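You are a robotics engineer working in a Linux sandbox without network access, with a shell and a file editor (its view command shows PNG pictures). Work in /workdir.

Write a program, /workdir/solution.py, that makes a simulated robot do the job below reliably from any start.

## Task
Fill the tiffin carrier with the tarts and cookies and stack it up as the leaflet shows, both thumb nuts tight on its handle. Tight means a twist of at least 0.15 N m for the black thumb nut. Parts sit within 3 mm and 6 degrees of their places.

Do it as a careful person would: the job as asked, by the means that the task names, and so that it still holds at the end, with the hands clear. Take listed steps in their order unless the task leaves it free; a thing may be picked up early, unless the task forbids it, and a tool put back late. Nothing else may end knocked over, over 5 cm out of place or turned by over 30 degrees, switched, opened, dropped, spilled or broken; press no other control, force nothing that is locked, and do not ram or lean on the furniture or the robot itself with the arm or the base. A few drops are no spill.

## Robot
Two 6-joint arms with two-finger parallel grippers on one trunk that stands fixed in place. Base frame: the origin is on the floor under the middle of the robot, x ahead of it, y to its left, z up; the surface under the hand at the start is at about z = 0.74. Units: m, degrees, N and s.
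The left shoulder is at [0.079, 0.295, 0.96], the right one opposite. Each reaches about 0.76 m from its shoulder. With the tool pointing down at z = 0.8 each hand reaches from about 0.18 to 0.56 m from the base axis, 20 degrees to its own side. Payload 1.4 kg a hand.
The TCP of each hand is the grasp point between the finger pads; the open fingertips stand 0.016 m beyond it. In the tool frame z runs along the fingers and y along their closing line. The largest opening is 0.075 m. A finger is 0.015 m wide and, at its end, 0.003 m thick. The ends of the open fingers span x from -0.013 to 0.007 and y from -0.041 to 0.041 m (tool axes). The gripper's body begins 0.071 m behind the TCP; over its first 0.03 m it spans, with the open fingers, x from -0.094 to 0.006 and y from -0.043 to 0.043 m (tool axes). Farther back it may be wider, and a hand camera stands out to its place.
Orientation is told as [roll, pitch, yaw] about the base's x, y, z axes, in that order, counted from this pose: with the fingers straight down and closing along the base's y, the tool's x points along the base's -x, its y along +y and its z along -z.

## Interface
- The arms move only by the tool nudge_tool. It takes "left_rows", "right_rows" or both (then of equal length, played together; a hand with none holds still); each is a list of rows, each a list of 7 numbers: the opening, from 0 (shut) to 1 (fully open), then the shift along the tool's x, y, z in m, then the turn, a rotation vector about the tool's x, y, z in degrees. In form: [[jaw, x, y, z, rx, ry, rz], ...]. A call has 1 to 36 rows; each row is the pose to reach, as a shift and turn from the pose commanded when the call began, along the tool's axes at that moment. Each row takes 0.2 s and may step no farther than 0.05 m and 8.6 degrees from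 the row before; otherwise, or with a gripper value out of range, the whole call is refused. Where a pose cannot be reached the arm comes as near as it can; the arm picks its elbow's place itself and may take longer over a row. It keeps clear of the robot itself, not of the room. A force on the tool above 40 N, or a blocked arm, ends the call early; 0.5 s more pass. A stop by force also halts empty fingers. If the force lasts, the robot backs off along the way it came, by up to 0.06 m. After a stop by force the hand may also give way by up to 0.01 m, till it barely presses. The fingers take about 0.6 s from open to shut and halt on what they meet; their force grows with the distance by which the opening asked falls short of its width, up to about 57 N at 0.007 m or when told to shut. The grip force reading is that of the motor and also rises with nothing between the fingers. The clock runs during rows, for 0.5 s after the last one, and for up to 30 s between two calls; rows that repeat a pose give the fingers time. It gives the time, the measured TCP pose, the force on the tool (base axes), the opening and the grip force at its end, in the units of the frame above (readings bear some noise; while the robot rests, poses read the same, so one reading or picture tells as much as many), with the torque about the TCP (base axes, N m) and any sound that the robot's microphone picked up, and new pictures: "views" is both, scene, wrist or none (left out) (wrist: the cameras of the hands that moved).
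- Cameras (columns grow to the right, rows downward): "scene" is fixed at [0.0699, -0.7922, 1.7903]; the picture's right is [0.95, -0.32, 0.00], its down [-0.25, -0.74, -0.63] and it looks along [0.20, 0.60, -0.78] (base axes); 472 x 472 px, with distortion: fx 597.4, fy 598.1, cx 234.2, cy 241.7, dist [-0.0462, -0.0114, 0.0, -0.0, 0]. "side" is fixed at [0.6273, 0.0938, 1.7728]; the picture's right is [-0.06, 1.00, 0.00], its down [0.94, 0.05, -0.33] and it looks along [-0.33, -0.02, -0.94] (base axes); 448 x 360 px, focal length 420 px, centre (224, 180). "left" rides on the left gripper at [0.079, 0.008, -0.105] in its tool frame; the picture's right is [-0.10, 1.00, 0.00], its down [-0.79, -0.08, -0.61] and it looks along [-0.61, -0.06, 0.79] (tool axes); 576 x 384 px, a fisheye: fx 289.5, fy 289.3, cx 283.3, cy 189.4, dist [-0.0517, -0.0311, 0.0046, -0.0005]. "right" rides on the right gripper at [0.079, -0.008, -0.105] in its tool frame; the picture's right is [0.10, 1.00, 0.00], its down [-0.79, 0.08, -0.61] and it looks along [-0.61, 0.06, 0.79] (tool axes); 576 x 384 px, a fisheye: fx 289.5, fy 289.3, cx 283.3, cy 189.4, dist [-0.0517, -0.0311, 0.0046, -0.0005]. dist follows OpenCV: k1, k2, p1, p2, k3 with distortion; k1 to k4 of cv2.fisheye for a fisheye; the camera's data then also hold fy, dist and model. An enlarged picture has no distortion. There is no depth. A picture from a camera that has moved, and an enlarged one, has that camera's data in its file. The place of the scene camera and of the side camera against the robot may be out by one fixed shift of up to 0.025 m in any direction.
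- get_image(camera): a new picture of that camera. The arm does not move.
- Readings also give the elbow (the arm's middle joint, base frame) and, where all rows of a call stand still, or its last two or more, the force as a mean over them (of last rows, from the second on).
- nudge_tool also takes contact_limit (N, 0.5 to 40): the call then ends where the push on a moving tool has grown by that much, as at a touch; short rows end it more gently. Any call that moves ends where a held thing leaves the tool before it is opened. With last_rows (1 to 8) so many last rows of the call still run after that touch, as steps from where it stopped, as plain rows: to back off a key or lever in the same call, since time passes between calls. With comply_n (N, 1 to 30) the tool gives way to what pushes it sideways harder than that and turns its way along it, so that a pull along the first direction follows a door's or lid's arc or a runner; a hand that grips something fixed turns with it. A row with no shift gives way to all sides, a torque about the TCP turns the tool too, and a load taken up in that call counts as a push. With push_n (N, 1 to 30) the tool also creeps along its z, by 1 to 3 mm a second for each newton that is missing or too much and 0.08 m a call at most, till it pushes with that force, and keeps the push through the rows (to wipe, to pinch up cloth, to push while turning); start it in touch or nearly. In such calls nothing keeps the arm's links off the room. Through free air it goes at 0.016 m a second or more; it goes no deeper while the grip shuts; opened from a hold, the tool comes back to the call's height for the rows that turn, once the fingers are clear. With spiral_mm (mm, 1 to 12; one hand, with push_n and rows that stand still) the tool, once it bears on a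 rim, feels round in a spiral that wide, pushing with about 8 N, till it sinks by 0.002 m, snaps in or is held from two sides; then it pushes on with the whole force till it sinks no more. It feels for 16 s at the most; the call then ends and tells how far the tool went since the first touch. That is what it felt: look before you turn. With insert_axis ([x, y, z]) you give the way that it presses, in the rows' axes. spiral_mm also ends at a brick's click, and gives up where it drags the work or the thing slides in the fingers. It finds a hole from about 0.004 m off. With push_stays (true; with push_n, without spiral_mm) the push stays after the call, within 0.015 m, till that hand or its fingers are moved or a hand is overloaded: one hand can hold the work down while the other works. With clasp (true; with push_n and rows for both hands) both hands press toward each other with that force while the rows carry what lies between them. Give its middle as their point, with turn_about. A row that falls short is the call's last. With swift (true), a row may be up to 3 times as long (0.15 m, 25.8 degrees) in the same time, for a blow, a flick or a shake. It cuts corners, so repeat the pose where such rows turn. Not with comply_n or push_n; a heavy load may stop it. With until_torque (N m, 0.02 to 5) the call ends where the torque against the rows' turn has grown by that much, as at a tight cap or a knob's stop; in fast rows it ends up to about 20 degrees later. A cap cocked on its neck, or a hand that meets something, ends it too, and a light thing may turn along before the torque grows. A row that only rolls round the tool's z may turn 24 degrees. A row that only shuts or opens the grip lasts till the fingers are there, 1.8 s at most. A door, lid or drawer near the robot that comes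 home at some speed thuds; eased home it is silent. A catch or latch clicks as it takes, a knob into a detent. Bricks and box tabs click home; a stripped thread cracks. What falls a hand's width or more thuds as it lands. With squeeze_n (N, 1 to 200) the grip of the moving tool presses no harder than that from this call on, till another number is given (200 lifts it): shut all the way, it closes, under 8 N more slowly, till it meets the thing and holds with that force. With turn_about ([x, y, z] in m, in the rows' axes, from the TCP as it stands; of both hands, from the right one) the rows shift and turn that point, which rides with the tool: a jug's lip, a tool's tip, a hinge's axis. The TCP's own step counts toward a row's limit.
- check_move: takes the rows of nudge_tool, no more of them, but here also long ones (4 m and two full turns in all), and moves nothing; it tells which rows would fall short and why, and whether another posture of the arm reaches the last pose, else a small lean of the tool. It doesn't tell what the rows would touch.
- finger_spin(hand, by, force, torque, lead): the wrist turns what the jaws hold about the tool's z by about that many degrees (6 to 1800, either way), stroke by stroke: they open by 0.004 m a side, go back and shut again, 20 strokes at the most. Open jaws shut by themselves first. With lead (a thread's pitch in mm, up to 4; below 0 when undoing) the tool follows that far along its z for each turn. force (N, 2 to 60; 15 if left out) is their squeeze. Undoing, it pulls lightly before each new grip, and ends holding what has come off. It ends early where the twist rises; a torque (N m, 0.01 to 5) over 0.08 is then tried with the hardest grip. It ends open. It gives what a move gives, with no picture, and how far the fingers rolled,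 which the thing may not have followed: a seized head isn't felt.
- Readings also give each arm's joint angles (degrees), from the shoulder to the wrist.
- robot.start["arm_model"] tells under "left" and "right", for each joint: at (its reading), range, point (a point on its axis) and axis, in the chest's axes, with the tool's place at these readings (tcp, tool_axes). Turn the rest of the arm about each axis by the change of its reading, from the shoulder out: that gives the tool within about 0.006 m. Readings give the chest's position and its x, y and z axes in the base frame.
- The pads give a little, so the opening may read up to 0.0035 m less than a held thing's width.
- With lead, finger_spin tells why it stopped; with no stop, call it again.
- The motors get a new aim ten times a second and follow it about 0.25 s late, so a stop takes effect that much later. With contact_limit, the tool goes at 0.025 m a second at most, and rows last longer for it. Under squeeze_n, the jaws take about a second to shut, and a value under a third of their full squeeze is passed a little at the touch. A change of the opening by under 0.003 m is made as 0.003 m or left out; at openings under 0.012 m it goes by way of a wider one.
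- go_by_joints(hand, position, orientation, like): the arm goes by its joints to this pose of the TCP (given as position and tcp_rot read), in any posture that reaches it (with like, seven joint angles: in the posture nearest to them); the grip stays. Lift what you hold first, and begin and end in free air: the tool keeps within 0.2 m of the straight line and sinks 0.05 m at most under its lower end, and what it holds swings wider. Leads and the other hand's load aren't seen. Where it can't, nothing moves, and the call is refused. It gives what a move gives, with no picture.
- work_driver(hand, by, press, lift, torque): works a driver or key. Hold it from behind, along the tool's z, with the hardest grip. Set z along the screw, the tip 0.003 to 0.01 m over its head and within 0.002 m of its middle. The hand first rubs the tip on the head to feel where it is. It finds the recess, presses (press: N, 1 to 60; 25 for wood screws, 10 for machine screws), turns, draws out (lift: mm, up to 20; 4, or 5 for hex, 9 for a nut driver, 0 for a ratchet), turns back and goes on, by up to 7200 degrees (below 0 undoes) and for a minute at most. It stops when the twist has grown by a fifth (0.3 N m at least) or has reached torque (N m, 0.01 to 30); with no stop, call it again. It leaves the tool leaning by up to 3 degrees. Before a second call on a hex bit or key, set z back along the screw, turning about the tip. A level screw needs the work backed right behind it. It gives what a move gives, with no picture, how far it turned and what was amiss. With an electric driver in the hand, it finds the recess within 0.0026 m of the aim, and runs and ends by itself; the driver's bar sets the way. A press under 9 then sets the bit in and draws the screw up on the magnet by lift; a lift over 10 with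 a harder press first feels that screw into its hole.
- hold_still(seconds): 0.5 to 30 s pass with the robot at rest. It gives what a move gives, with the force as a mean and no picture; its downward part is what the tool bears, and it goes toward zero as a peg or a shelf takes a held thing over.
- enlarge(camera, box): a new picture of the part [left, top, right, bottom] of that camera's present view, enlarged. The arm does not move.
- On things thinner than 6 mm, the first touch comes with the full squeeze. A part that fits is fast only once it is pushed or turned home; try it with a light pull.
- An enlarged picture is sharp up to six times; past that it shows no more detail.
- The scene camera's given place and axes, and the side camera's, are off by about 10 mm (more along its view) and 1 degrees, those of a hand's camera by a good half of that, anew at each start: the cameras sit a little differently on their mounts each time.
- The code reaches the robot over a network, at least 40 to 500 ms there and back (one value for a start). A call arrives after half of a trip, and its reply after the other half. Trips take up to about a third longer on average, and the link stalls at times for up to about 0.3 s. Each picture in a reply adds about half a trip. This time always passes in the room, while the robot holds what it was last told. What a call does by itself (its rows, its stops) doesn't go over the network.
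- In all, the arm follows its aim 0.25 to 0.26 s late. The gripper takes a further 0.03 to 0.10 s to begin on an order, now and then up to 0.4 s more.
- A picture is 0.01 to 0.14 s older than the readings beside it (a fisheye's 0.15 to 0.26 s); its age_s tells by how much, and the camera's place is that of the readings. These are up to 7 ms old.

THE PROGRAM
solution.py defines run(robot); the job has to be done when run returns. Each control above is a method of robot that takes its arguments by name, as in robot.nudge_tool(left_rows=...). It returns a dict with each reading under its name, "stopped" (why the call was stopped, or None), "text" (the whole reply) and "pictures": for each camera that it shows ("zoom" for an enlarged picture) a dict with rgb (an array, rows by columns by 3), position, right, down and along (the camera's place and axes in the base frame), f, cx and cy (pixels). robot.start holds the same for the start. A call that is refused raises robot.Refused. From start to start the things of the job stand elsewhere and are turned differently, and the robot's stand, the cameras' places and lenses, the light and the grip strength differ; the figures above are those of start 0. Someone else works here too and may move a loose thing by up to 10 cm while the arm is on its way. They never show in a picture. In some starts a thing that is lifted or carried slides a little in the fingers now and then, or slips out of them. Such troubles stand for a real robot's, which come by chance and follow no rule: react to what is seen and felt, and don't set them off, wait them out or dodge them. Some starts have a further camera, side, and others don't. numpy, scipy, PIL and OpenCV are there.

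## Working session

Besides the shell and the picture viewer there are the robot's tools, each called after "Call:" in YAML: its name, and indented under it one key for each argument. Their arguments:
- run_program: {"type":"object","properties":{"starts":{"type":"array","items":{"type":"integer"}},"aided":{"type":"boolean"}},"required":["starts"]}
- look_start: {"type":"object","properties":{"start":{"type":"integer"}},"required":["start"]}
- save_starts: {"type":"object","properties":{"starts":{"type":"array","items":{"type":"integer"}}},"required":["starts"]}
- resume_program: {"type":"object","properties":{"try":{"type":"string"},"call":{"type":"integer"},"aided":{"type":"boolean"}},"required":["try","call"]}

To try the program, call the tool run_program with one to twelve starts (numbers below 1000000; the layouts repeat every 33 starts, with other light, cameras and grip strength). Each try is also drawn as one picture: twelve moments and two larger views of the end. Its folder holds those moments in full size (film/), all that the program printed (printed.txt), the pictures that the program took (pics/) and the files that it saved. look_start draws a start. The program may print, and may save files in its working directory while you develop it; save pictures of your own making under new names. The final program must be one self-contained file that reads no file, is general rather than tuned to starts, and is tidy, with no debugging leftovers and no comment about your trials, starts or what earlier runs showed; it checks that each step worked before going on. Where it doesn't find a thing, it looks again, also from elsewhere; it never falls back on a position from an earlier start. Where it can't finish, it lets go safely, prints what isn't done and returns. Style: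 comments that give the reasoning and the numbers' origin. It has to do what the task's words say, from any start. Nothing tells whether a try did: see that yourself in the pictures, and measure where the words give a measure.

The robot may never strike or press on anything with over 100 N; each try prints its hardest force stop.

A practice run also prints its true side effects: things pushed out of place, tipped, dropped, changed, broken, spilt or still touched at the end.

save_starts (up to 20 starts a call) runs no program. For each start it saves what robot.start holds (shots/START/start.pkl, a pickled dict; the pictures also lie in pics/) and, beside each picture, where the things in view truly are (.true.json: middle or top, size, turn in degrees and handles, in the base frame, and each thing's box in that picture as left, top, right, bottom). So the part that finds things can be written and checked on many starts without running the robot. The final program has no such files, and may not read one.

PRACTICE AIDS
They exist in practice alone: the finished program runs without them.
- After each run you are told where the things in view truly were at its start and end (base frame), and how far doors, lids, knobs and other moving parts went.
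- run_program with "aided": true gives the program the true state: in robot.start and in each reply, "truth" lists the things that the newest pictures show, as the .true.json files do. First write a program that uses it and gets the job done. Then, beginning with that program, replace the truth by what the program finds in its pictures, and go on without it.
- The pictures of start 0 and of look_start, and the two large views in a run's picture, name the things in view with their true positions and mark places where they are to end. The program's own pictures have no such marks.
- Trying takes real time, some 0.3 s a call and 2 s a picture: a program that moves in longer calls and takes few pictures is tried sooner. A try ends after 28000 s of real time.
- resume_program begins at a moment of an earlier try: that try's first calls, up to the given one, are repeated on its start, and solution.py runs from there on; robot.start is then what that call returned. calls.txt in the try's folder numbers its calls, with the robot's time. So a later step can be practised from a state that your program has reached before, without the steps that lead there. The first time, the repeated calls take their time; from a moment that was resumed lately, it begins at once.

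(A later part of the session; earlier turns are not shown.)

```bash
cd /workdir && grep -v '^   settle' runs/012_start0/printed.txt | head -62 | cut -c1-170; ls runs/012_start0 | tr '\n' ' '
```

```text
== green left 1.333128756666953
  fit green [-4.87  5.01  0.73  1.32  0.52 -0.09] 0.80
gripped n 7 T [304.71 420.62 762.32  -0.01 -11.41 107.86] F [0.4, -0.2, 0.7] Tq [-0.06, 0.04, 0.0] w 0.0022 56.8
lifted n 8 T [302.49 418.85 800.12   0.79 -11.31 107.83] F [0.4, 0.9, -2.7] Tq [0.01, -0.01, 0.01] w 0.0022 57.4
  fit green [-1.02 -0.13 -0.   -0.48 -0.15 -0.33] 0.82
  fit carrier [ 0.42 -1.18  0.78 -0.42 -0.29 -0.08] 0.67
  rel [ -1.13  -1.86 111.28  -0.08   0.38  -0.04]
  sank 0.012834680535137033
  fit green [-0.28 -0.02  0.19 -0.03  0.05 -0.06] 0.81
  fit carrier [ 0.    0.27  0.27 -0.15 -0.   -0.22] 0.68
  rel [-0.06 -0.19 96.48  0.27  0.01  0.15]
True
low n 17 T [423.58  48.86 771.68  -0.06 -10.25   0.2 ] F [0.0, 0.4, -0.7] Tq [0.01, 0.04, 0.05] w 0.0022 56.6
[-0.31 -0.52  0.84  0.1  -0.06  0.16]
seated n 18 T [423.57  48.56 771.48  -0.07 -10.25   0.2 ] F [-0.6, 0.5, 1.8] Tq [-0.01, -0.13, 0.01] w 0.0022 57.1
[-0.31 -0.83  0.64  0.1  -0.06  0.16]
  fit green [ 0.72 -0.3   0.46  0.01 -0.16  0.18] 0.78
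  fit carrier [-0.14  0.04  0.36  0.14  0.08  0.25] 0.72
  rel [ 0.32  0.85  8.09  0.24 -0.13 -0.07]
saved green 21
== pineapple left 1.1185195196841011 [459.23  32.56 779.88  -8.19 -30.46 -44.96]
  fit pineapple [-2.07 -5.03  6.14 -0.23 -0.51 -0.05] 0.53
gripped n 32 T [ 387.11 -182.92  775.7    -7.9   -30.2   -45.22] F [-0.6, -0.4, 1.1] Tq [-0.01, 0.07, 0.01] w 0.026 1.6
lifted n 33 T [ 385.96 -181.27  809.67   -7.79  -29.91  -45.33] F [0.2, 0.2, -1.0] Tq [-0.04, -0.01, -0.03] w 0.026 2.0
  fit pineapple [-0.67 -0.57  0.27  0.12 -0.95  0.01] 0.69
  fit carrier [-1.33 -3.38  0.76 -0.13  0.59 -0.2 ] 0.73
  rel [20.08 22.73 48.85  0.02 -1.65 90.37]
  fit pineapple [ 0.35 -0.03  0.48  0.18 -0.95  0.01] 0.62
  fit carrier [ 0.53 -0.1  -0.4  -0.26 -0.07  0.13] 0.75
  rel [22.79 23.64 17.28  0.42 -1.21 89.91]
release n 46 T [456.32  31.32 776.28 -10.95 -28.66 -43.77] F [-1.0, 0.5, 0.3] Tq [-0.02, -0.01, -0.02] w 0.026 2.2
open n 47 T [456.12  31.41 776.55 -10.94 -28.56 -43.87] F [-0.4, 0.1, 0.8] Tq [-0.01, -0.02, 0.02] w 0.0309 0.1
  fit pineapple [-2.21 -0.6   0.2   0.25 -2.38  0.03] 0.68
  fit carrier [-0.   -0.36 -0.02 -0.06 -0.06 -0.14] 0.79
  rel [22.21 19.86 12.16  0.31 -2.32 90.13]
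== pineapple left 2.1853922002963424 [ 420.47   29.12  780.35    8.52  -30.81 -135.52]
  fit pineapple [-2.95 -5.41  6.46 -0.46 -0.05 -0.07] 0.49
gripped n 58 T [ 220.77 -186.91  769.44    7.84  -30.38  -74.98] F [-0.5, 1.2, 0.6] Tq [0.0, -0.04, -0.03] w 0.0234 5.8
lifted n 59 T [ 221.71 -186.95  809.3     7.85  -30.38  -74.98] F [-0.6, -0.1, -0.9] Tq [-0.04, -0.02, 0.0] w 0.0234 5.5
  fit pineapple [ 0.61 -0.87  0.77  0.89 -0.65  0.01] 0.71
  fit carrier [-4.59  0.32  0.36  0.53  0.61 -0.17] 0.75
  rel [ 24.68 -16.04  48.33   1.1   -0.53  30.06]
  fit pineapple [-0.08 -0.54  0.91 -1.43  0.55  0.01] 0.57
  fit carrier [ 0.62  0.47 -0.09  0.06  0.19  0.15] 0.75
  rel [ 23.3  -21.85  18.19  -1.    -1.25  29.84]
release n 70 T [ 417.37   32.39  778.6     6.99  -30.52 -134.68] F [0.9, -0.5, -0.5] Tq [-0.02, 0.03, 0.01] w 0.0234 5.6
open n 71 T [ 417.17   32.18  778.58    6.89  -30.52 -134.69] F [0.8, 0.0, 0.1] Tq [0.04, -0.01, -0.02] w 0.0286 0.9
  fit pineapple [-2.34 -0.68  2.79  0.85 -1.92 -0.  ] 0.20
  fit carrier [-0.79  0.26 -0.03  0.01 -0.24 -0.13] 0.73
  rel [ 23.01 -23.48  14.89   1.88  -0.1   30.13]
== yellow left 0.18042441167766726
  [74 nudge_tool] stopped in row 4 (left hand): the held thing left the tool; the commanded pose is now the measured one
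  fit yellow [-7.67 -1.84  3.26  0.27  0.99 -0.81] 0.79
gripped n 78 T [237.52 227.88 766.58   0.57  -8.96  14.25] F [-0.1, -0.5, 1.2] Tq [-0.02, 0.1, 0.05] w 0.002 57.0
lifted n 79 T [234.74 228.65 804.39   0.69  -8.67  14.13] F [-0.6, 0.8, -2.3] Tq [0.0, 0.0, -0.02] w 0.002 57.1
  fit yellow [ 4.77 -1.13 -1.19 -1.01 -0.44 -0.62] 0.66
  fit carrier [ 5.67  2.36 -0.68 -0.54 -0.35  0.6 ] 0.66
  rel [  3.93  -0.02 112.25  -0.18  -0.14  -1.22]
  sank 0.0015740934419347097
  fit yellow [ 2.64  1.27 -1.82  0.31 -0.87  0.48] 0.82
  fit carrier [ 0.98  0.37  0.04  0.12 -0.45 -0.3 ] 0.69
  rel [ -1.07   3.06 105.24   0.46   0.27   0.8 ]
calls.txt film film.png o_003_pick.jpg o_010_over.jpg o_016_in.jpg o_021_after.jpg o_023_pick.jpg o_035_over.jpg o_042_low.jpg o_049_after.jpg o_051_pick.jpg o_061_over.jpg o_069_low.jpg o_073_after.jpg o_075_pick.jpg o_081_over.jpg o_086_over.jpg o_092_in.jpg o_097_after.jpg o_099_pick.jpg o_106_over.jpg o_112_in.jpg o_117_after.jpg o_119_pick.jpg o_125_over.jpg o_129_in.jpg o_134_after.jpg o_137_pick.jpg o_144_over.jpg o_150_in.jpg o_155_after.jpg pics printed.txt s_green.pkl s_handle.pkl solution.py 
```

```bash
cd /workdir && ls && ls src dev runs && wc -l src/*.py dev/*.py && cat src/a_geom.py src/b_shapes.py
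```

```text
build.sh
dev
pics
runs
shots
solution.py
src
start0
dev:
b8.pkl
c0.py
e1.py
e2.py
f.pkl
f0.py
g0.py
hook0.py
k0.py
plot.py
sh.py
v0.py
x1.py
x2.py
x3.py
x4.py
x5.py

runs:
001_start0
004_start5
005_start0
006_start0
007_start0
008_start0
008_start1
009_start0
010_start0
011_start0
012_start0

src:
a_geom.py
b_shapes.py
c_view.py
d_arm.py
e_grasp.py
  111 src/a_geom.py
  211 src/b_shapes.py
  237 src/c_view.py
  175 src/d_arm.py
   49 src/e_grasp.py
   51 dev/c0.py
   33 dev/e1.py
   37 dev/e2.py
   57 dev/f0.py
  178 dev/g0.py
   80 dev/hook0.py
   60 dev/k0.py
    9 dev/plot.py
    7 dev/sh.py
   52 dev/v0.py
   47 dev/x1.py
   21 dev/x2.py
   22 dev/x3.py
   95 dev/x4.py
    5 dev/x5.py
 1537 total
import math

import cv2
import numpy as np
from scipy.spatial import ConvexHull
from scipy.spatial.transform import Rotation

# ---------------------------------------------------------------------------------------------
# Poses. A pose is a 4 x 4 matrix; lengths are in metres and angles in degrees.
# ---------------------------------------------------------------------------------------------
MM = 1e-3
UP = np.array([0.0, 0.0, 1.0])
TABLE = 0.74  # height of the table, as the task gives it
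TOOL_DOWN = np.diag([-1.0, 1.0, -1.0, 1.0])  # the tool at roll = pitch = yaw = 0


class Failed(Exception):
    """A step could not be done."""


def turn(x=0.0, y=0.0, z=0.0):
    """The pose that turns by this rotation vector."""
    T = np.eye(4)
    T[:3, :3] = cv2.Rodrigues(np.radians([x, y, z]))[0]
    return T


def shift(x=0.0, y=0.0, z=0.0):
    T = np.eye(4)
    T[:3, 3] = x, y, z
    return T


def inv(T):
    return np.linalg.inv(T)


def apply(T, points):
    return np.asarray(points) @ T[:3, :3].T + T[:3, 3]


def pos(T):
    return T[:3, 3].copy()


def norm(v):
    return np.linalg.norm(v, axis=-1)


def dot(a, b):
    return (a * b).sum(-1)


def unit(v):
    return v / (np.linalg.norm(v, axis=-1, keepdims=True) + 1e-12)


def wrap(angle, period=360.0):
    return (angle + period / 2) % period - period / 2


def heading(v):
    return math.degrees(math.atan2(v[1], v[0]))


def lean(T):
    """How far a pose's z axis is from straight up."""
    return math.degrees(math.acos(np.clip(T[2, 2], -1, 1)))


def nudged(T, d):
    """T shifted by d[:3] and turned about its own origin by d[3:], both along the outer axes."""
    out = turn(*d[3:]) @ T
    out[:3, 3] = T[:3, 3] + d[:3]
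    return out


def gap(T0, T1):
    """The six numbers d for which nudged(T0, d) is T1."""
    rotation = Rotation.from_matrix(T1[:3, :3] @ T0[:3, :3].T)
    return np.r_[pos(T1) - pos(T0), rotation.as_rotvec(degrees=True)]


def raised(T, height):
    return shift(z=height) @ T


def flat(point, yaw=0.0):
    return shift(*point) @ turn(z=yaw)


def levelled(T):
    """T set upright, with its place and its yaw kept."""
    return flat(pos(T), heading(T[:3, 0]))


def tool(point, yaw, tilt=0.0, roll=0.0):
    """A tool pose; tilt swings the fingers from straight down toward the direction yaw."""
    return flat(point, yaw) @ turn(y=-tilt) @ turn(x=roll) @ TOOL_DOWN


def grid(*axes):
    return np.stack(np.meshgrid(*axes, indexing="ij"), -1).reshape(-1, len(axes))


def span(half, step):
    """Evenly spaced values from -half to half, zero among them."""
    n = int(round(half / step))
    return np.arange(-n, n + 1) * step


# ---------------------------------------------------------------------------------------------
# Shapes. All sizes were measured in enlarged pictures of the parts and are written in mm.
# A part's origin is the middle of its underside; its x axis runs through its two eyes.
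# ---------------------------------------------------------------------------------------------
class Round:
    """A turned solid with the outline [(radius, z), ...]; bore makes it a tube."""

    def __init__(self, outline, bore=0.0, marks=(), rims=True):
        self.r, self.z = np.array(outline, float).T * MM
        self.bore = bore * MM
        self.circles = list(marks) + (list(outline) if rims else [])
        if bore:
            self.circles.append((bore, outline[-1][1]))

    def edges(self, eye):
        found = []
        for r, z in self.circles:
            a = np.linspace(0, 2 * np.pi, max(16, int(r * 4)), endpoint=False)
            c, s = np.cos(a), np.sin(a)
            found.append((np.c_[r * c, r * s, z + 0 * a] * MM, np.c_[-s, c, 0 * a]))
        for r0, r1, z0, z1 in zip(self.r, self.r[1:], self.z, self.z[1:]):
            # A cone's outline is the pair of lines whose tangent planes hold the eye.
            cosine = (r0 + (r1 - r0) * (eye[2] - z0) / (z1 - z0)) / math.hypot(*eye[:2])
            if abs(cosine) < 1 and z1 - z0 > 2 * MM:
                for a in math.atan2(eye[1], eye[0]) + np.array([-1, 1]) * math.acos(cosine):
                    c, s = math.cos(a), math.sin(a)
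                    found.append(line([r0 * c, r0 * s, z0], [r1 * c, r1 * s, z1]))
        return found

    def holds(self, points, skin):
        r, z = np.hypot(points[..., 0], points[..., 1]), points[..., 2]
        inside = (z > self.z[0] + skin) & (z < self.z[-1] - skin) & (r < np.interp(z, self.z, self.r) - skin)
        return inside & (r > self.bore + skin) if self.bore else inside

    def balls(self):
        """Rows of x, y, z, radius: small balls that fill the solid's surface."""
        ball = min(1.5 * MM if self.bore else 3 * MM, self.r.min(), (self.z[-1] - self.z[0]) / 2)
        rows = []
        for z in np.linspace(self.z[0] + ball, self.z[-1] - ball, 2 + int((self.z[-1] - self.z[0]) / (5 * MM))):
            r = np.interp(z, self.z, self.r) - ball
            lid = not self.bore and z > self.z[-1] - ball * 1.01
            for radius in np.arange(r, -1e-9, -7 * MM) if lid else [r]:
                a = np.linspace(0, 2 * np.pi, 1 + int(radius * 1.4 / MM), endpoint=False)
                rows.append(np.c_[radius * np.cos(a), radius * np.sin(a), z + 0 * a])
        centres = np.concatenate(rows)
        return np.c_[centres, np.full(len(centres), ball)]


class Block:
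    def __init__(self, x, y, z, drawn=(0, 1, 2)):
        self.low, self.high = np.sort(np.array([x, y, z], float) * MM).T
        self.drawn = drawn  # the axes along which its edges show

    def edges(self, eye):
        found = []
        for axis in self.drawn:
            for corner in grid(*[[self.low[k]] if k == axis else [self.low[k], self.high[k]] for k in range(3)]):
                found.append(line(corner, np.where(np.arange(3) == axis, self.high, corner)))
        return found

    def holds(self, points, skin):
        return ((points > self.low + skin) & (points < self.high - skin)).all(-1)

    def balls(self):
        ball = min(3 * MM, (self.high - self.low).min() / 2)
        centres = grid(*[np.linspace(a + ball, b - ball, 1 + math.ceil((b - a - 2 * ball) / (5 * MM) - 1e-6))
                         for a, b in zip(self.low, self.high)])
        return np.c_[centres, np.full(len(centres), ball)]


class Placed:
    """A solid set at the pose T."""

    def __init__(self, solid, T):
        self.solid, self.T, self.back = solid, T, inv(T)

    def edges(self, eye):
        return [(apply(self.T, X), along @ self.T[:3, :3].T) for X, along in self.solid.edges(apply(self.back, eye))]

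    def holds(self, points, skin):
        return self.solid.holds(apply(self.back, points), skin)

    def balls(self):
        return moved_balls(self.T, self.solid.balls())


def moved_balls(T, balls):
    return np.c_[apply(T, balls[:, :3]), balls[:, 3]]


def line(a, b):
    """Points about 1.5 mm apart between a and b, and the direction at each."""
    a, b = np.array(a, float), np.array(b, float)
    n = max(1, round(norm(b - a) / (1.5 * MM)))
    return a + ((np.arange(n) + 0.5) / n)[:, None] * (b - a), np.tile(unit(b - a), (n, 1))


class Shape:
    def __init__(self, *solids):
        self.solids = solids
        balls = [s.balls() for s in solids]
        self.bounds = [((b[:, 2] - b[:, 3]).min(), (b[:, 2] + b[:, 3]).max()) for b in balls]
        self.balls = np.concatenate(balls)
        self.low = (self.balls[:, :3] - self.balls[:, 3:]).min(0)
        self.high = (self.balls[:, :3] + self.balls[:, 3:]).max(0)
        self.middle = (self.low + self.high) / 2
        self.radius = (norm(self.balls[:, :3] - self.middle) + self.balls[:, 3]).max()

    def edges(self, eye):
        found = [e for s in self.solids for e in s.edges(eye)]
        return np.concatenate([e[0] for e in found]), np.concatenate([e[1] for e in found])

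    def hides(self, points, eye):
        """Which of the points the shape hides from the eye (all in the shape's frame)."""
        way = unit(eye - points)
        with np.errstate(divide="ignore", invalid="ignore"):
            t = (np.stack([self.low, self.high])[:, None] - points) / way
        first, last = np.maximum(t.min(0).max(1), 0.0), t.max(0).min(1)
        hidden = np.zeros(len(points), bool)
        near = np.flatnonzero(last > first)
        if len(near):
            # Short steps where the ray sets out, so that an edge is hidden by its own solid.
            steps = np.r_[0.7, 1.4, np.arange(2.5, (last - first)[near].max() / MM + 1, 1.6)] * MM
            P = points[near, None] + (first[near, None] + steps)[..., None] * way[near, None]
            for solid, (low, high) in zip(self.solids, self.bounds):
                ray, step = np.nonzero((P[..., 2] > low) & (P[..., 2] < high) & ~hidden[near, None])
                hidden[near[ray[solid.holds(P[ray, step], 0.12 * MM)]]] = True
        return hidden


ROD_X, ROD_TOP = 66 * MM, 126 * MM
BASE_HEIGHT, TIER_HEIGHT, TIER_FLOOR = 8 * MM, 30 * MM, 4 * MM
BOARD_HEIGHT = 8 * MM
SIDES = (-1, 1)


def at_rods(solid):
    return [Placed(solid, shift(ROD_X * s)) for s in SIDES]


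def eyes(z0, z1):
    return at_rods(Round([(9, z0), (9, z1)], bore=3.6))


SHAPES = {
    "base": Shape(Round([(56, 0), (56, 8)]),
                  *[Block((55 * s, 75 * s), (-10, 10), (0, 7), drawn=(0, 1)) for s in SIDES],
                  *at_rods(Round([(3, 7), (3, 124.6), (2, 126)], marks=[(3, 111.5)]))),
    "tier": Shape(Round([(56, 0), (56, 29.8)], bore=53, marks=[(56, 27), (53, 4)]),
                  Round([(54, 0), (54, 4)], rims=False),
                  Block((-53, 53), (-1.5, 1.5), (3, 13), drawn=(0,)),
                  Block((-1.5, 1.5), (-53, 53), (3, 13), drawn=(1,)), *eyes(21, 28.5)),
    "lid": Shape(Round([(56, 0), (56, 4)]), Round([(4, 3), (4, 15)], rims=False),
                 Round([(9.8, 14.4), (9.8, 24.5), (7, 28)]), *eyes(0, 7.5)),
    "handle": Shape(*[Block((26.5 * s, 58 * s), (-6.8, 6.8), (0, 3), drawn=(0,)) for s in SIDES],
                    *[Block((26.5 * s, 28.8 * s), (-6.8, 6.8), (0, 55.5), drawn=(1, 2)) for s in SIDES],
                    Placed(Round([(7.5, -26), (9, -10), (9, 10), (7.5, 26)], rims=False), shift(z=49.5 * MM) @ turn(y=90)),
                    *eyes(0, 5.5)),
    "nut": Shape(Round([(8, 0), (8, 6.5)]), Round([(11.6, 6), (11.6, 16.8)], bore=2.9)),
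    "pastry": Shape(Round([(12.6, 0), (14.6, 13.4)]), Round([(13.2, 13), (13.2, 17.5)])),
}

# The outline of one finger as its camera sees it: x, distance from the pad's face, z (tool axes).
FINGER_CORNERS = np.array([[4.9, 0, 16], [-5.5, 0, 15.7], [-18.6, 0.1, 1.2], [-48.8, 2.2, -32],
                           [5, 2.7, 16.8], [5, 7.7, -10.4], [5, 18.9, -37.2]]) * MM
FINGER_EDGES = ((0, 1), (1, 2), (2, 3), (4, 5), (5, 6), (0, 4))
# The finger in slices: z, its front and its thickness there. Its back is at x = 5.5 throughout.
FINGER_SLICES = ((16.3, -6, 2.8), (-10.4, -30, 7.7), (-35, -53, 18.2), (-50, -94, 22), (-72, -95, 28))
TIP = np.array([0.0, 0.0, 16 * MM])  # the middle between the fingertips
OPEN = 0.075
FAR = 0.02  # more room than this is as good as any


class Gripper:
    """The hand at one opening, as convex pieces in the tool frame."""
    known = {}

    @classmethod
    def at(cls, opening):
        key = round(opening / MM)
        if key not in cls.known:
            cls.known[key] = cls(key)
        return cls.known[key]

    def __init__(self, opening_mm):
        half = opening_mm / 2
        pieces = [[(x, s * (half + y), z) for z, front, thick in pair for x in (front, 5.5) for y in (0, thick)]
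                  for s in SIDES for pair in zip(FINGER_SLICES, FINGER_SLICES[1:])]
        pieces.append(grid((-95, 6), (-47, 47), (-105, -68)))  # the racks that drive the fingers
        ring = np.radians(np.arange(0, 360, 45))
        pieces.append([(-44 + 33 * math.cos(a), 33 * math.sin(a), z) for a in ring for z in (-100, -230)])  # motors
        self.seen = [np.array(p, float) * MM for p in pieces[:-1]]
        pieces.append(grid((-20, 80), (-14, 14), (-127, -112)))  # the camera's stick
        pieces.append([(87 + x, y, -119 + z) for x, z in ((19, 0), (0, 19), (-19, 0), (0, -19)) for y in (-22, 22)])
        self.corners = np.concatenate([np.array(p, float) * MM for p in pieces])
        faces = [np.unique(ConvexHull(np.array(p, float) * MM).equations.round(6), axis=0) for p in pieces]
        self.faces = np.concatenate(faces).astype(np.float32)
        self.middle, self.half = (self.corners.max(0) + self.corners.min(0)) / 2, np.ptp(self.corners, axis=0) / 2
        self.first_face = np.cumsum([0] + [len(f) for f in faces[:-1]])

    def clearance(self, T, balls):
        """The least distance, up to FAR, of the hand at pose T from the balls; it errs on the small side."""
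        P = (balls[:, :3] - T[:3, 3]) @ T[:3, :3]
        near = (abs(P - self.middle) < self.half + FAR + balls[:, 3:]).all(1)
        outside = P[near].astype(np.float32) @ self.faces[:, :3].T + self.faces[:, 3]
        return (np.maximum.reduceat(outside, self.first_face, axis=1).min(1) - balls[near, 3]).min(initial=FAR)

    def lowest(self, T):
        return (T[..., 2, :3] @ self.corners.T).min(-1) + T[..., 2, 3]
```

```bash
cd /workdir && cat src/c_view.py src/d_arm.py
```

```text
# ---------------------------------------------------------------------------------------------
# Pictures, and fitting shapes to their edges.
# ---------------------------------------------------------------------------------------------
def reported_camera(picture):
    T = shift(*picture["position"])
    axes = np.array([picture["right"], picture["down"], picture["along"]], float).T
    T[:3, :3] = Rotation.from_matrix(axes).as_matrix()
    return T


class View:
    """A picture of a hand's camera (plain fisheye or enlarged) with the camera's pose T."""

    def __init__(self, picture, T):
        self.rgb, self.T = np.asarray(picture["rgb"]), T
        self.f = np.array([picture["f"], picture.get("fy", picture["f"])])
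        self.centre = np.array([picture["cx"], picture["cy"]]) - 0.5  # pixel middles at whole numbers
        self.dist = picture["dist"] if picture.get("model") == "fisheye" else None
        self.size = np.array(self.rgb.shape[1::-1])
        # On a log scale an edge is as strong in shade as in light.
        self.log = np.log(self.rgb.astype(np.float32) + 14)
        self.blocked = np.zeros(self.rgb.shape[:2], np.uint8)
        self.edge_maps = {}

    @property
    def eye(self):
        return self.T[:3, 3]

    def bend(self, angle):
        t, k = np.minimum(angle, 1.35) ** 2, self.dist
        return 1 + t * (k[0] + t * (k[1] + t * (k[2] + t * k[3])))

    def project(self, points):
        v = (np.asarray(points) - self.eye) @ self.T[:3, :3]
        if self.dist is None:
            return v[..., :2] / np.maximum(v[..., 2:], 1e-4) * self.f + self.centre
        out = np.hypot(v[..., :1], v[..., 1:2]) + 1e-12
        angle = np.arctan2(out, v[..., 2:])
        return v[..., :2] / out * angle * self.bend(angle) * self.f + self.centre

    def rays(self, pixels):
        x = (np.asarray(pixels, float) - self.centre) / self.f
        if self.dist is None:
            v = unit(np.concatenate([x, np.ones_like(x[..., :1])], -1))
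        else:
            angle = out = norm(x)[..., None] + 1e-12
            for _ in range(15):
                angle = out / self.bend(angle)
            v = np.concatenate([x / out * np.sin(angle), np.cos(angle)], -1)
        return v @ self.T[:3, :3].T

    def on_level(self, pixels, z):
        way = self.rays(pixels)
        return self.eye + way * (z - self.eye[2]) / np.minimum(way[..., 2:], -1e-3)

    def shows(self, points, margin=3):
        """Which points are inside the picture and not behind the hand."""
        u = self.project(points)
        ok = ((u > margin) & (u < self.size - 1 - margin)).all(-1)
        ok &= unit(np.asarray(points) - self.eye) @ self.T[:3, 2] > 0.5  # the lens's rim is smeared
        u = np.where(ok[..., None], u, 0).astype(int)
        return ok & (self.blocked[u[..., 1], u[..., 0]] == 0)

    def block(self, corners, grow=2):
        """Mark a convex thing as hiding what is behind it."""
        t = np.linspace(0, 0.5, 3)[:, None, None, None]
        P = (corners[:, None] * t + corners[None] * (1 - t)).reshape(-1, 3)
        outline = cv2.convexHull(np.clip(self.project(P), -4000, 4000).astype(np.int32))
        cv2.fillConvexPoly(self.blocked, outline, 1)
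        cv2.polylines(self.blocked, [outline], True, 1, 2 * grow + 1)

    def sample(self, image, pixels):
        u = np.asarray(pixels, np.float32).reshape(len(pixels), -1, 2)
        out = cv2.remap(image, u[..., 0], u[..., 1], cv2.INTER_LINEAR, borderMode=cv2.BORDER_REPLICATE)
        return out.reshape(pixels.shape[:-1] + image.shape[2:])

    def pixel_motion(self, points):
        """How each point's pixel moves per metre along x, y and z: N x 2 x 3."""
        u = self.project(points)
        return np.stack([(self.project(points + d) - u) / 1e-5 for d in np.eye(3) * 1e-5], -1)

    def edge_map(self, blur):
        """For 8 directions across an edge, how clearly (0 to 1) each pixel lies on such an edge."""
        blur = round(max(1.0, blur) * 2) / 2
        if blur not in self.edge_maps:
            smooth = cv2.GaussianBlur(self.log, (0, 0), blur)
            gx, gy = (cv2.Sobel(smooth, -1, *d) * (blur * 2.5 / 8) for d in ((1, 0), (0, 1)))
            xx, xy, yy = (gx * gx).sum(2), (gx * gy).sum(2), (gy * gy).sum(2)
            maps = []
            for a in np.arange(8) * np.pi / 8:
                c, s = math.cos(a), math.sin(a)
                across = np.maximum(xx * c * c + 2 * xy * c * s + yy * s * s, 0)
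                along = np.maximum(xx + yy - across, 0)
                step = np.maximum(np.sqrt(across) - np.sqrt(along), 0)
                maps.append(step / (step + 0.12))
            self.edge_maps[blur] = np.array(maps, np.float32)
        return self.edge_maps[blur]

    def find_edges(self, pixels, normals, reach):
        """From each pixel, the distance along its normal to the likeliest edge, and how clear that is."""
        step = np.maximum(reach / 10, 0.5)[:, None]
        k = np.arange(-12, 13)
        tangents = normals[:, ::-1] * [1, -1]
        line_ = pixels[:, None] + (k * step)[..., None] * normals[:, None]
        profile = np.mean([self.sample(self.log, line_ + o * tangents[:, None]) for o in (-2, -1, 0, 1, 2)], 0)
        rise = norm(profile[:, 2:] - profile[:, :-2])
        inner = rise[:, 1:-1]
        clear = inner / (inner + 0.08) * ((inner > rise[:, :-2]) & (inner >= rise[:, 2:]))
        best = (clear * np.exp(-2 * (k[2:-2] * step / reach[:, None]) ** 2)).argmax(1)
        rows = np.arange(len(pixels))
        a, b, c = rise[rows, best], rise[rows, best + 1], rise[rows, best + 2]
        between = np.clip(0.5 * (a - c) / np.minimum(a - 2 * b + c, -1e-6), -0.5, 0.5)
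        return (k[2:-2][best] + between) * step[:, 0], np.clip(clear[rows, best] * 1.5 - 0.3, 0, 1)


class Thing:
    def __init__(self, name, kind, T, shape=None):
        self.name, self.kind, self.T = name, kind, T
        self.shape = shape or SHAPES[kind]

    def at(self, T):
        return Thing(self.name, self.kind, T, self.shape)

    @property
    def middle(self):
        return apply(self.T, self.shape.middle)

    def balls(self):
        return moved_balls(self.T, self.shape.balls)

    def outline(self, view, others=(), spacing=3.0):
        """The edge points that the view shows, with their directions, in the thing's own frame."""
        eye = apply(inv(self.T), view.eye)
        X, along = self.shape.edges(eye)
        world = apply(self.T, X)
        keep = np.flatnonzero(view.shows(world))
        if len(keep):
            walked = np.cumsum(np.r_[0, np.minimum(norm(np.diff(view.project(world[keep]), axis=0)), spacing)])
            keep = keep[np.unique(walked // (spacing * 0.999), return_index=True)[1]]
            keep = keep[~self.shape.hides(X[keep], eye)]
        for other in others:
            keep = keep[~other.shape.hides(apply(inv(other.T), world[keep]), apply(inv(other.T), view.eye))]
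        return X[keep], along[keep]


def project_outline(view, T, outline, pivot):
    """Pixels, normals, pixels per metre, and the pixels' motion (N x 2 x 6) as the thing moves about pivot."""
    X = apply(T, outline[0])
    motion = view.pixel_motion(X)
    tangents = unit(np.einsum("nij,nj->ni", motion, outline[1] @ T[:3, :3].T))
    normals = tangents[:, ::-1] * [-1, 1]
    turning = np.cross((X - pivot)[:, None], motion) * math.radians(1)
    scale = norm(np.einsum("nij,ni->nj", motion, normals))
    return view.project(X), normals, scale, np.concatenate([motion, turning], -1)


def edge_equations(view, T, outline, pivot, reach):
    """Weighted equations A d = b that pull an outline onto the edges within reach, and each point's support."""
    pixels, normals, scale, motion = project_outline(view, T, outline, pivot)
    reach_px = np.maximum(reach * scale, 1.5)
    offset, clear = view.find_edges(pixels, normals, reach_px)
    noise = 0.5 + 0.25 * MM * scale  # half a pixel, and a quarter mm for the shapes' sizes
    weight = np.sqrt(clear / (1 + (offset / (0.4 * reach_px)) ** 2)) / noise
    support = clear * np.exp(-0.5 * (offset / noise) ** 2)
    return np.einsum("ni,nij->nj", normals, motion) * weight[:, None], offset * weight, support


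def search(T, outlines, pivot, steps, blur, keep=3):
    """Of the candidate moves (rows of six) about pivot, the few that put the outlines best on edges."""
    total, count = np.zeros(len(steps), np.float32), 0
    for view, outline in outlines:
        few = slice(None, None, 1 + len(outline[0]) // 260)
        pixels, normals, scale, motion = project_outline(view, T, (outline[0][few], outline[1][few]), pivot)
        maps = view.edge_map(blur * np.median(scale))
        direction = np.round(np.arctan2(normals[:, 1], normals[:, 0]) * 8 / np.pi).astype(int) % 8
        for i in range(0, len(steps), 4000):
            u = (steps[i:i + 4000] @ motion.reshape(-1, 6).T).reshape(-1, len(pixels), 2) + pixels + 0.5
            u = np.clip(u, 0, view.size - 1).astype(np.int32)
            total[i:i + 4000] += maps[direction, u[..., 1], u[..., 0]].sum(1)
        count += len(pixels)
    best = []
    size = np.r_[1, 1, 1, [math.radians(0.05)] * 3]  # a degree moves a point 50 mm out by 0.9 mm
    while len(best) < keep and total.max() > 0:
        best.append(steps[total.argmax()])
        total[norm((steps - best[-1]) * size) < 4 * blur] = 0
    return best


def moved(T, pivot, d):
    """T after the move d about the point pivot."""
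    return shift(*(pivot + d[:3])) @ turn(*d[3:]) @ shift(*-pivot) @ T


def refine(T, outlines, prior, spread, middle, reaches):
    """Pull a pose onto the edges; prior and spread say where it is expected and how surely."""
    support = np.zeros(1)
    for reach in reaches:
        pivot = apply(T, middle)
        parts = [edge_equations(view, T, outline, pivot, reach * MM) for view, outline in outlines]
        A, b, support = (np.concatenate(p) for p in zip(*parts))
        back = gap(T @ shift(*middle), prior @ shift(*middle))
        # Neighbouring points err alike, so four of them count as one.
        d = np.linalg.solve(A.T @ A / 4 + np.diag(1 / spread ** 2), A.T @ b / 4 + back / spread ** 2)
        T = moved(T, pivot, d)
    return T, float(support.mean())


def fit(thing, views, spread, others=(), steps=None, blur=0.7 * MM):
    """The thing's pose in these views and the share (0 to 1) of its outline that edges bear out.

    spread holds the expected errors of thing.T (three shifts, three turns); steps are the moves to try first.
    """
    def outlines(T):
        found = [(v, thing.at(T).outline(v, others)) for v in views]
        return [(v, o) for v, o in found if len(o[0]) >= 4]

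    spread, middle = np.array(spread, float), thing.shape.middle
    seen = outlines(thing.T)
    if sum(len(o[0]) for _, o in seen) < 16:
        return thing.T, 0.0
    starts = [np.zeros(6)] if steps is None else search(thing.T, seen, thing.middle, steps, blur)
    tries = [refine(moved(thing.T, thing.middle, d), seen, thing.T, spread, middle, (2, 1.4, 1)) for d in starts]
    T = max(tries, key=lambda t: t[1])[0]
    seen = outlines(T)
    if not seen:
        return thing.T, 0.0
    return refine(T, seen, thing.T, spread, middle, (1.4, 1, 0.7, 0.7))


def steps_around(view, point, across, deep, step, yaw=0.0, yaw_step=1.5):
    """Candidate moves: fine across the line of sight, coarse along it, and turns about the vertical."""
    sight = unit(point - view.eye)
    right = unit(np.cross(sight, view.T[:3, 1]))
    g = grid(span(across, step), span(across, step), span(deep, 3 * step), span(yaw, yaw_step))
    return np.c_[g[:, :3] @ np.array([right, np.cross(sight, right), sight]), np.zeros((len(g), 2)), g[:, 3]]


# ---------------------------------------------------------------------------------------------
# The arms.
# ---------------------------------------------------------------------------------------------
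JOINTS = [0, 1, 3, 4, 5, 6]  # the third of the seven readings is no joint on this arm
BENT_ELBOW = 28.0  # the elbow reads 14 degrees when straight; near that it is slow to answer
FRICTION = np.array([0.2, 0.3, 0.22, 0.22, 0.22, 0.22])  # degrees that each joint trails its aim by, as read
# A sway of the aims that dies away leaves each joint in the middle of that band; with these signs the
# joints' sways mostly cancel at the fingers.
SHAKE = np.outer([0.5, -0.5, 0.4, -0.35, 0.3, -0.25, 0.2, -0.1, 0], [1, 1, -1, 1, 1, 1])


class Kinematics:
    """A waist, three parallel pitch joints, a wrist swing and a roll; the last two axes meet."""

    def __init__(self, model, chest):
        self.at = np.array(model["at"], float)[JOINTS]
        self.limits = np.array(model["range"], float)[JOINTS]
        self.limits[2, 0] = BENT_ELBOW
        self.points = points = np.array(model["point"], float)[JOINTS] + chest
        self.axes = unit(np.array(model["axis"], float)[JOINTS])
        self.home = shift(*(np.array(model["tcp"]) + chest))
        self.home[:3, :3] = Rotation.from_matrix(np.array(model["tool_axes"]).T).as_matrix()
        self.waist = points[0]
        wrist = points[5] + self.axes[5] * ((points[4] - points[5]) @ self.axes[5])
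        self.wrist = apply(inv(self.home), wrist)
        out = np.cross(self.axes[1], UP)
        shoulder, elbow, bend, end = (complex((p - self.waist) @ out, p[2]) for p in (*points[1:4], wrist))
        self.shoulder, self.links = shoulder, (abs(elbow - shoulder), abs(bend - elbow), abs(end - bend))
        self.signs = np.sign([self.axes[0, 2], -1, 1, 1, self.axes[4] @ out, -self.axes[5, 2]])
        self.zero = np.zeros(6)
        self.zero = self.solve(self.home) - self.at

    def forward(self, angles):
        T = np.eye(4)
        for point, axis, angle in zip(self.points, self.axes, angles - self.at):
            joint = turn(*axis * angle)
            joint[:3, 3] = point - joint[:3, :3] @ point
            T = T @ joint
        return T @ self.home

    def solve(self, T):
        """The joint angles, elbow up, for one tool pose or many; out of reach the arm is straight."""
        x, y, fingers = T[..., :3, 0], T[..., :3, 1], T[..., :3, 2]
        wrist = T[..., :3, :3] @ self.wrist + T[..., :3, 3]
        level = (wrist - self.waist) * [1, 1, 0]
        out = unit(level)
        left = np.cross(UP, out)
        swing_axis = unit(np.cross(fingers, left))
        pitch = np.arctan2(fingers[..., 2], dot(fingers, out))  # the last link points the way the fingers do
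        upper, fore, last = self.links
        reach = norm(level) + 1j * wrist[..., 2] - last * np.exp(1j * pitch) - self.shoulder
        elbow = np.arccos(np.clip((abs(reach) ** 2 - upper ** 2 - fore ** 2) / (2 * upper * fore), -1, 1))
        rise = np.angle(reach) + np.arctan2(fore * np.sin(elbow), upper + fore * np.cos(elbow))
        angles = [np.arctan2(out[..., 1], out[..., 0]), rise, elbow, rise - elbow - pitch,
                  np.arcsin(dot(fingers, left)), np.arctan2(dot(y, swing_axis), -dot(x, swing_axis))]
        return np.degrees(np.stack(angles, -1)) * self.signs - self.zero


class Arm:
    """One arm with its gripper and its camera. Its poses are true ones, as far as it is calibrated."""

    def __init__(self, robot, side):
        self.robot, self.side = robot, side
        self.kin = Kinematics(robot.start["arm_model"][side], np.array(robot.start["chest position"]))
        self.take(robot.start)
        self.opening = OPEN
        self.lead = np.zeros(6)  # how far each joint's aim is ahead of the joint
        self.lens = View(robot.start["pictures"][side], np.eye(4))
        self.mount = self.told_mount = inv(self.read) @ reported_camera(robot.start["pictures"][side])
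        self.set_errors(np.zeros(9))

    def set_errors(self, errors):
        """Six errors of the joints' readings, and the error of the tool's place in the start posture."""
        self.errors = errors
        self.offset = shift(*(errors[6:] + pos(self.kin.home) - pos(self.kin.forward(self.kin.at + errors[:6]))))

    def take(self, reply):
        self.read = shift(*reply[self.side + "_position"]) @ TOOL_DOWN
        self.read[:3, :3] = Rotation.from_euler("xyz", reply[self.side + "_tcp_rot"], degrees=True).as_matrix() @ self.read[:3, :3]
        self.angles = self.kin.solve(self.read)
        self.width = reply[self.side + "_grip_width"]
        self.reply = reply

    def pose_at(self, angles):
        return self.offset @ self.kin.forward(angles + self.errors[:6])

    def angles_for(self, T):
        return self.kin.solve(inv(self.offset) @ T) - self.errors[:6]

    @property
    def T(self):
        return self.pose_at(self.angles)

    def margin(self, T):
        """Degrees that the joints have to spare at T (one pose or many)."""
        angles = self.angles_for(T)
        return np.minimum(angles - self.kin.limits[:, 0], self.kin.limits[:, 1] - angles).min(-1)

    def within_reach(self, T):
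        """T, moved toward or away from the waist just as far as the arm needs."""
        out = unit((pos(T) - self.kin.waist) * [1, 1, 0])
        poses = np.array([shift(*out * d) @ T for d in sorted(span(0.15, 0.005), key=abs)])
        return poses[np.argmax(self.margin(poses) > 0)]

    def call(self, name, **arguments):
        reply = getattr(self.robot, name)(**arguments)
        self.take(reply)
        return reply

    def play(self, steps, **options):
        """Play rows, given as poses relative to the tool; tells whether they ran to their end."""
        rows = [[self.opening / OPEN, *pos(S), *Rotation.from_matrix(S[:3, :3]).as_rotvec(degrees=True)] for S in steps]
        reply = self.call("nudge_tool", **{self.side + "_rows": np.round(rows, 6).tolist()}, **options)
        return not reply["stopped"]

    def follow(self, path, pace=0.03, rest=1, shake=False, **options):
        """Go through the poses at up to pace (m) a row, setting out and arriving gently.

        Rows are reckoned from the measured pose, so whatever the soft joints fell short by is made up.
        """
        path = [self.T, *path]
        gaps = [gap(a, b) for a, b in zip(path, path[1:])]
        rows = np.cumsum([0] + [max(norm(d[:3]) / pace, norm(d[3:]) / 7, 1e-6) for d in gaps])
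        count = math.ceil(rows[-1] + min(2.4, 2 * rows[-1]))
        strides = [min(1, 0.3 * (k + 1), 0.3 * (count - k)) for k in range(count)]
        angles = self.angles
        push = np.clip(abs(self.angles_for(path[-1]) - angles) / FRICTION - 1, 0, 1)  # small moves would overshoot
        aims = [self.kin.forward(angles + self.lead)]
        for at in np.cumsum(strides) / sum(strides) * rows[-1]:
            i = min(np.searchsorted(rows, at) - 1, len(gaps) - 1)
            before, angles = angles, self.angles_for(nudged(path[i], gaps[i] * (at - rows[i]) / (rows[i + 1] - rows[i])))
            # A joint that turns back stays put until its aim has crossed the band of its friction.
            self.lead = np.clip(self.lead + push * (angles - before), -FRICTION, FRICTION)
            aims.append(self.kin.forward(angles + self.lead))
        if shake:
            aims += [self.kin.forward(angles + sway) for sway in SHAKE]
        aims += aims[-1:] * rest
        done = all(self.play([inv(aims[i]) @ T for T in aims[i + 1:i + 37]], **options) for i in range(0, len(aims) - 1, 36))
        self.lead = np.zeros(6) if shake else np.clip(self.lead + angles - self.angles, -FRICTION, FRICTION)
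        return done

    def settle(self, T, within=0.5 * MM, tries=4):
        """Close the last millimetres to T, which friction and sag leave."""
        for _ in range(tries):
            d = gap(self.T @ shift(*TIP), T @ shift(*TIP))
            if norm(d[:3]) < within and norm(d[3:]) < 0.5:
                break
            self.follow([T], rest=0, shake=True)

    def grip(self, opening, rows=3, **options):
        self.opening = opening
        self.play([np.eye(4)] * rows, **options)

    def look(self, around=None):
        """A picture from this hand's camera; enlarged to the points around, if given."""
        if around is None:
            picture = self.robot.get_image(camera=self.side)["pictures"][self.side]
        else:
            self.lens.T = self.T @ self.mount
            u = np.clip(self.lens.project(around), 0, self.lens.size - 1)
            middle, half = (u.min(0) + u.max(0)) / 2, max(np.ptp(u, axis=0).max() / 2, 40)
            box = np.r_[np.maximum(middle - half, 0), np.minimum(middle + half, self.lens.size)]
            picture = self.robot.enlarge(camera=self.side, box=box.astype(int).tolist())["pictures"]["zoom"]
        return self.view_of(picture)

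    def view_of(self, picture):
        angles = self.kin.solve(reported_camera(picture) @ inv(self.told_mount))
        T = self.pose_at(angles)
        view = View(picture, T @ self.mount)
        view.arm, view.angles = self, angles
        for piece in Gripper.at(self.width).seen:
            view.block(apply(T, piece))
        return view
```

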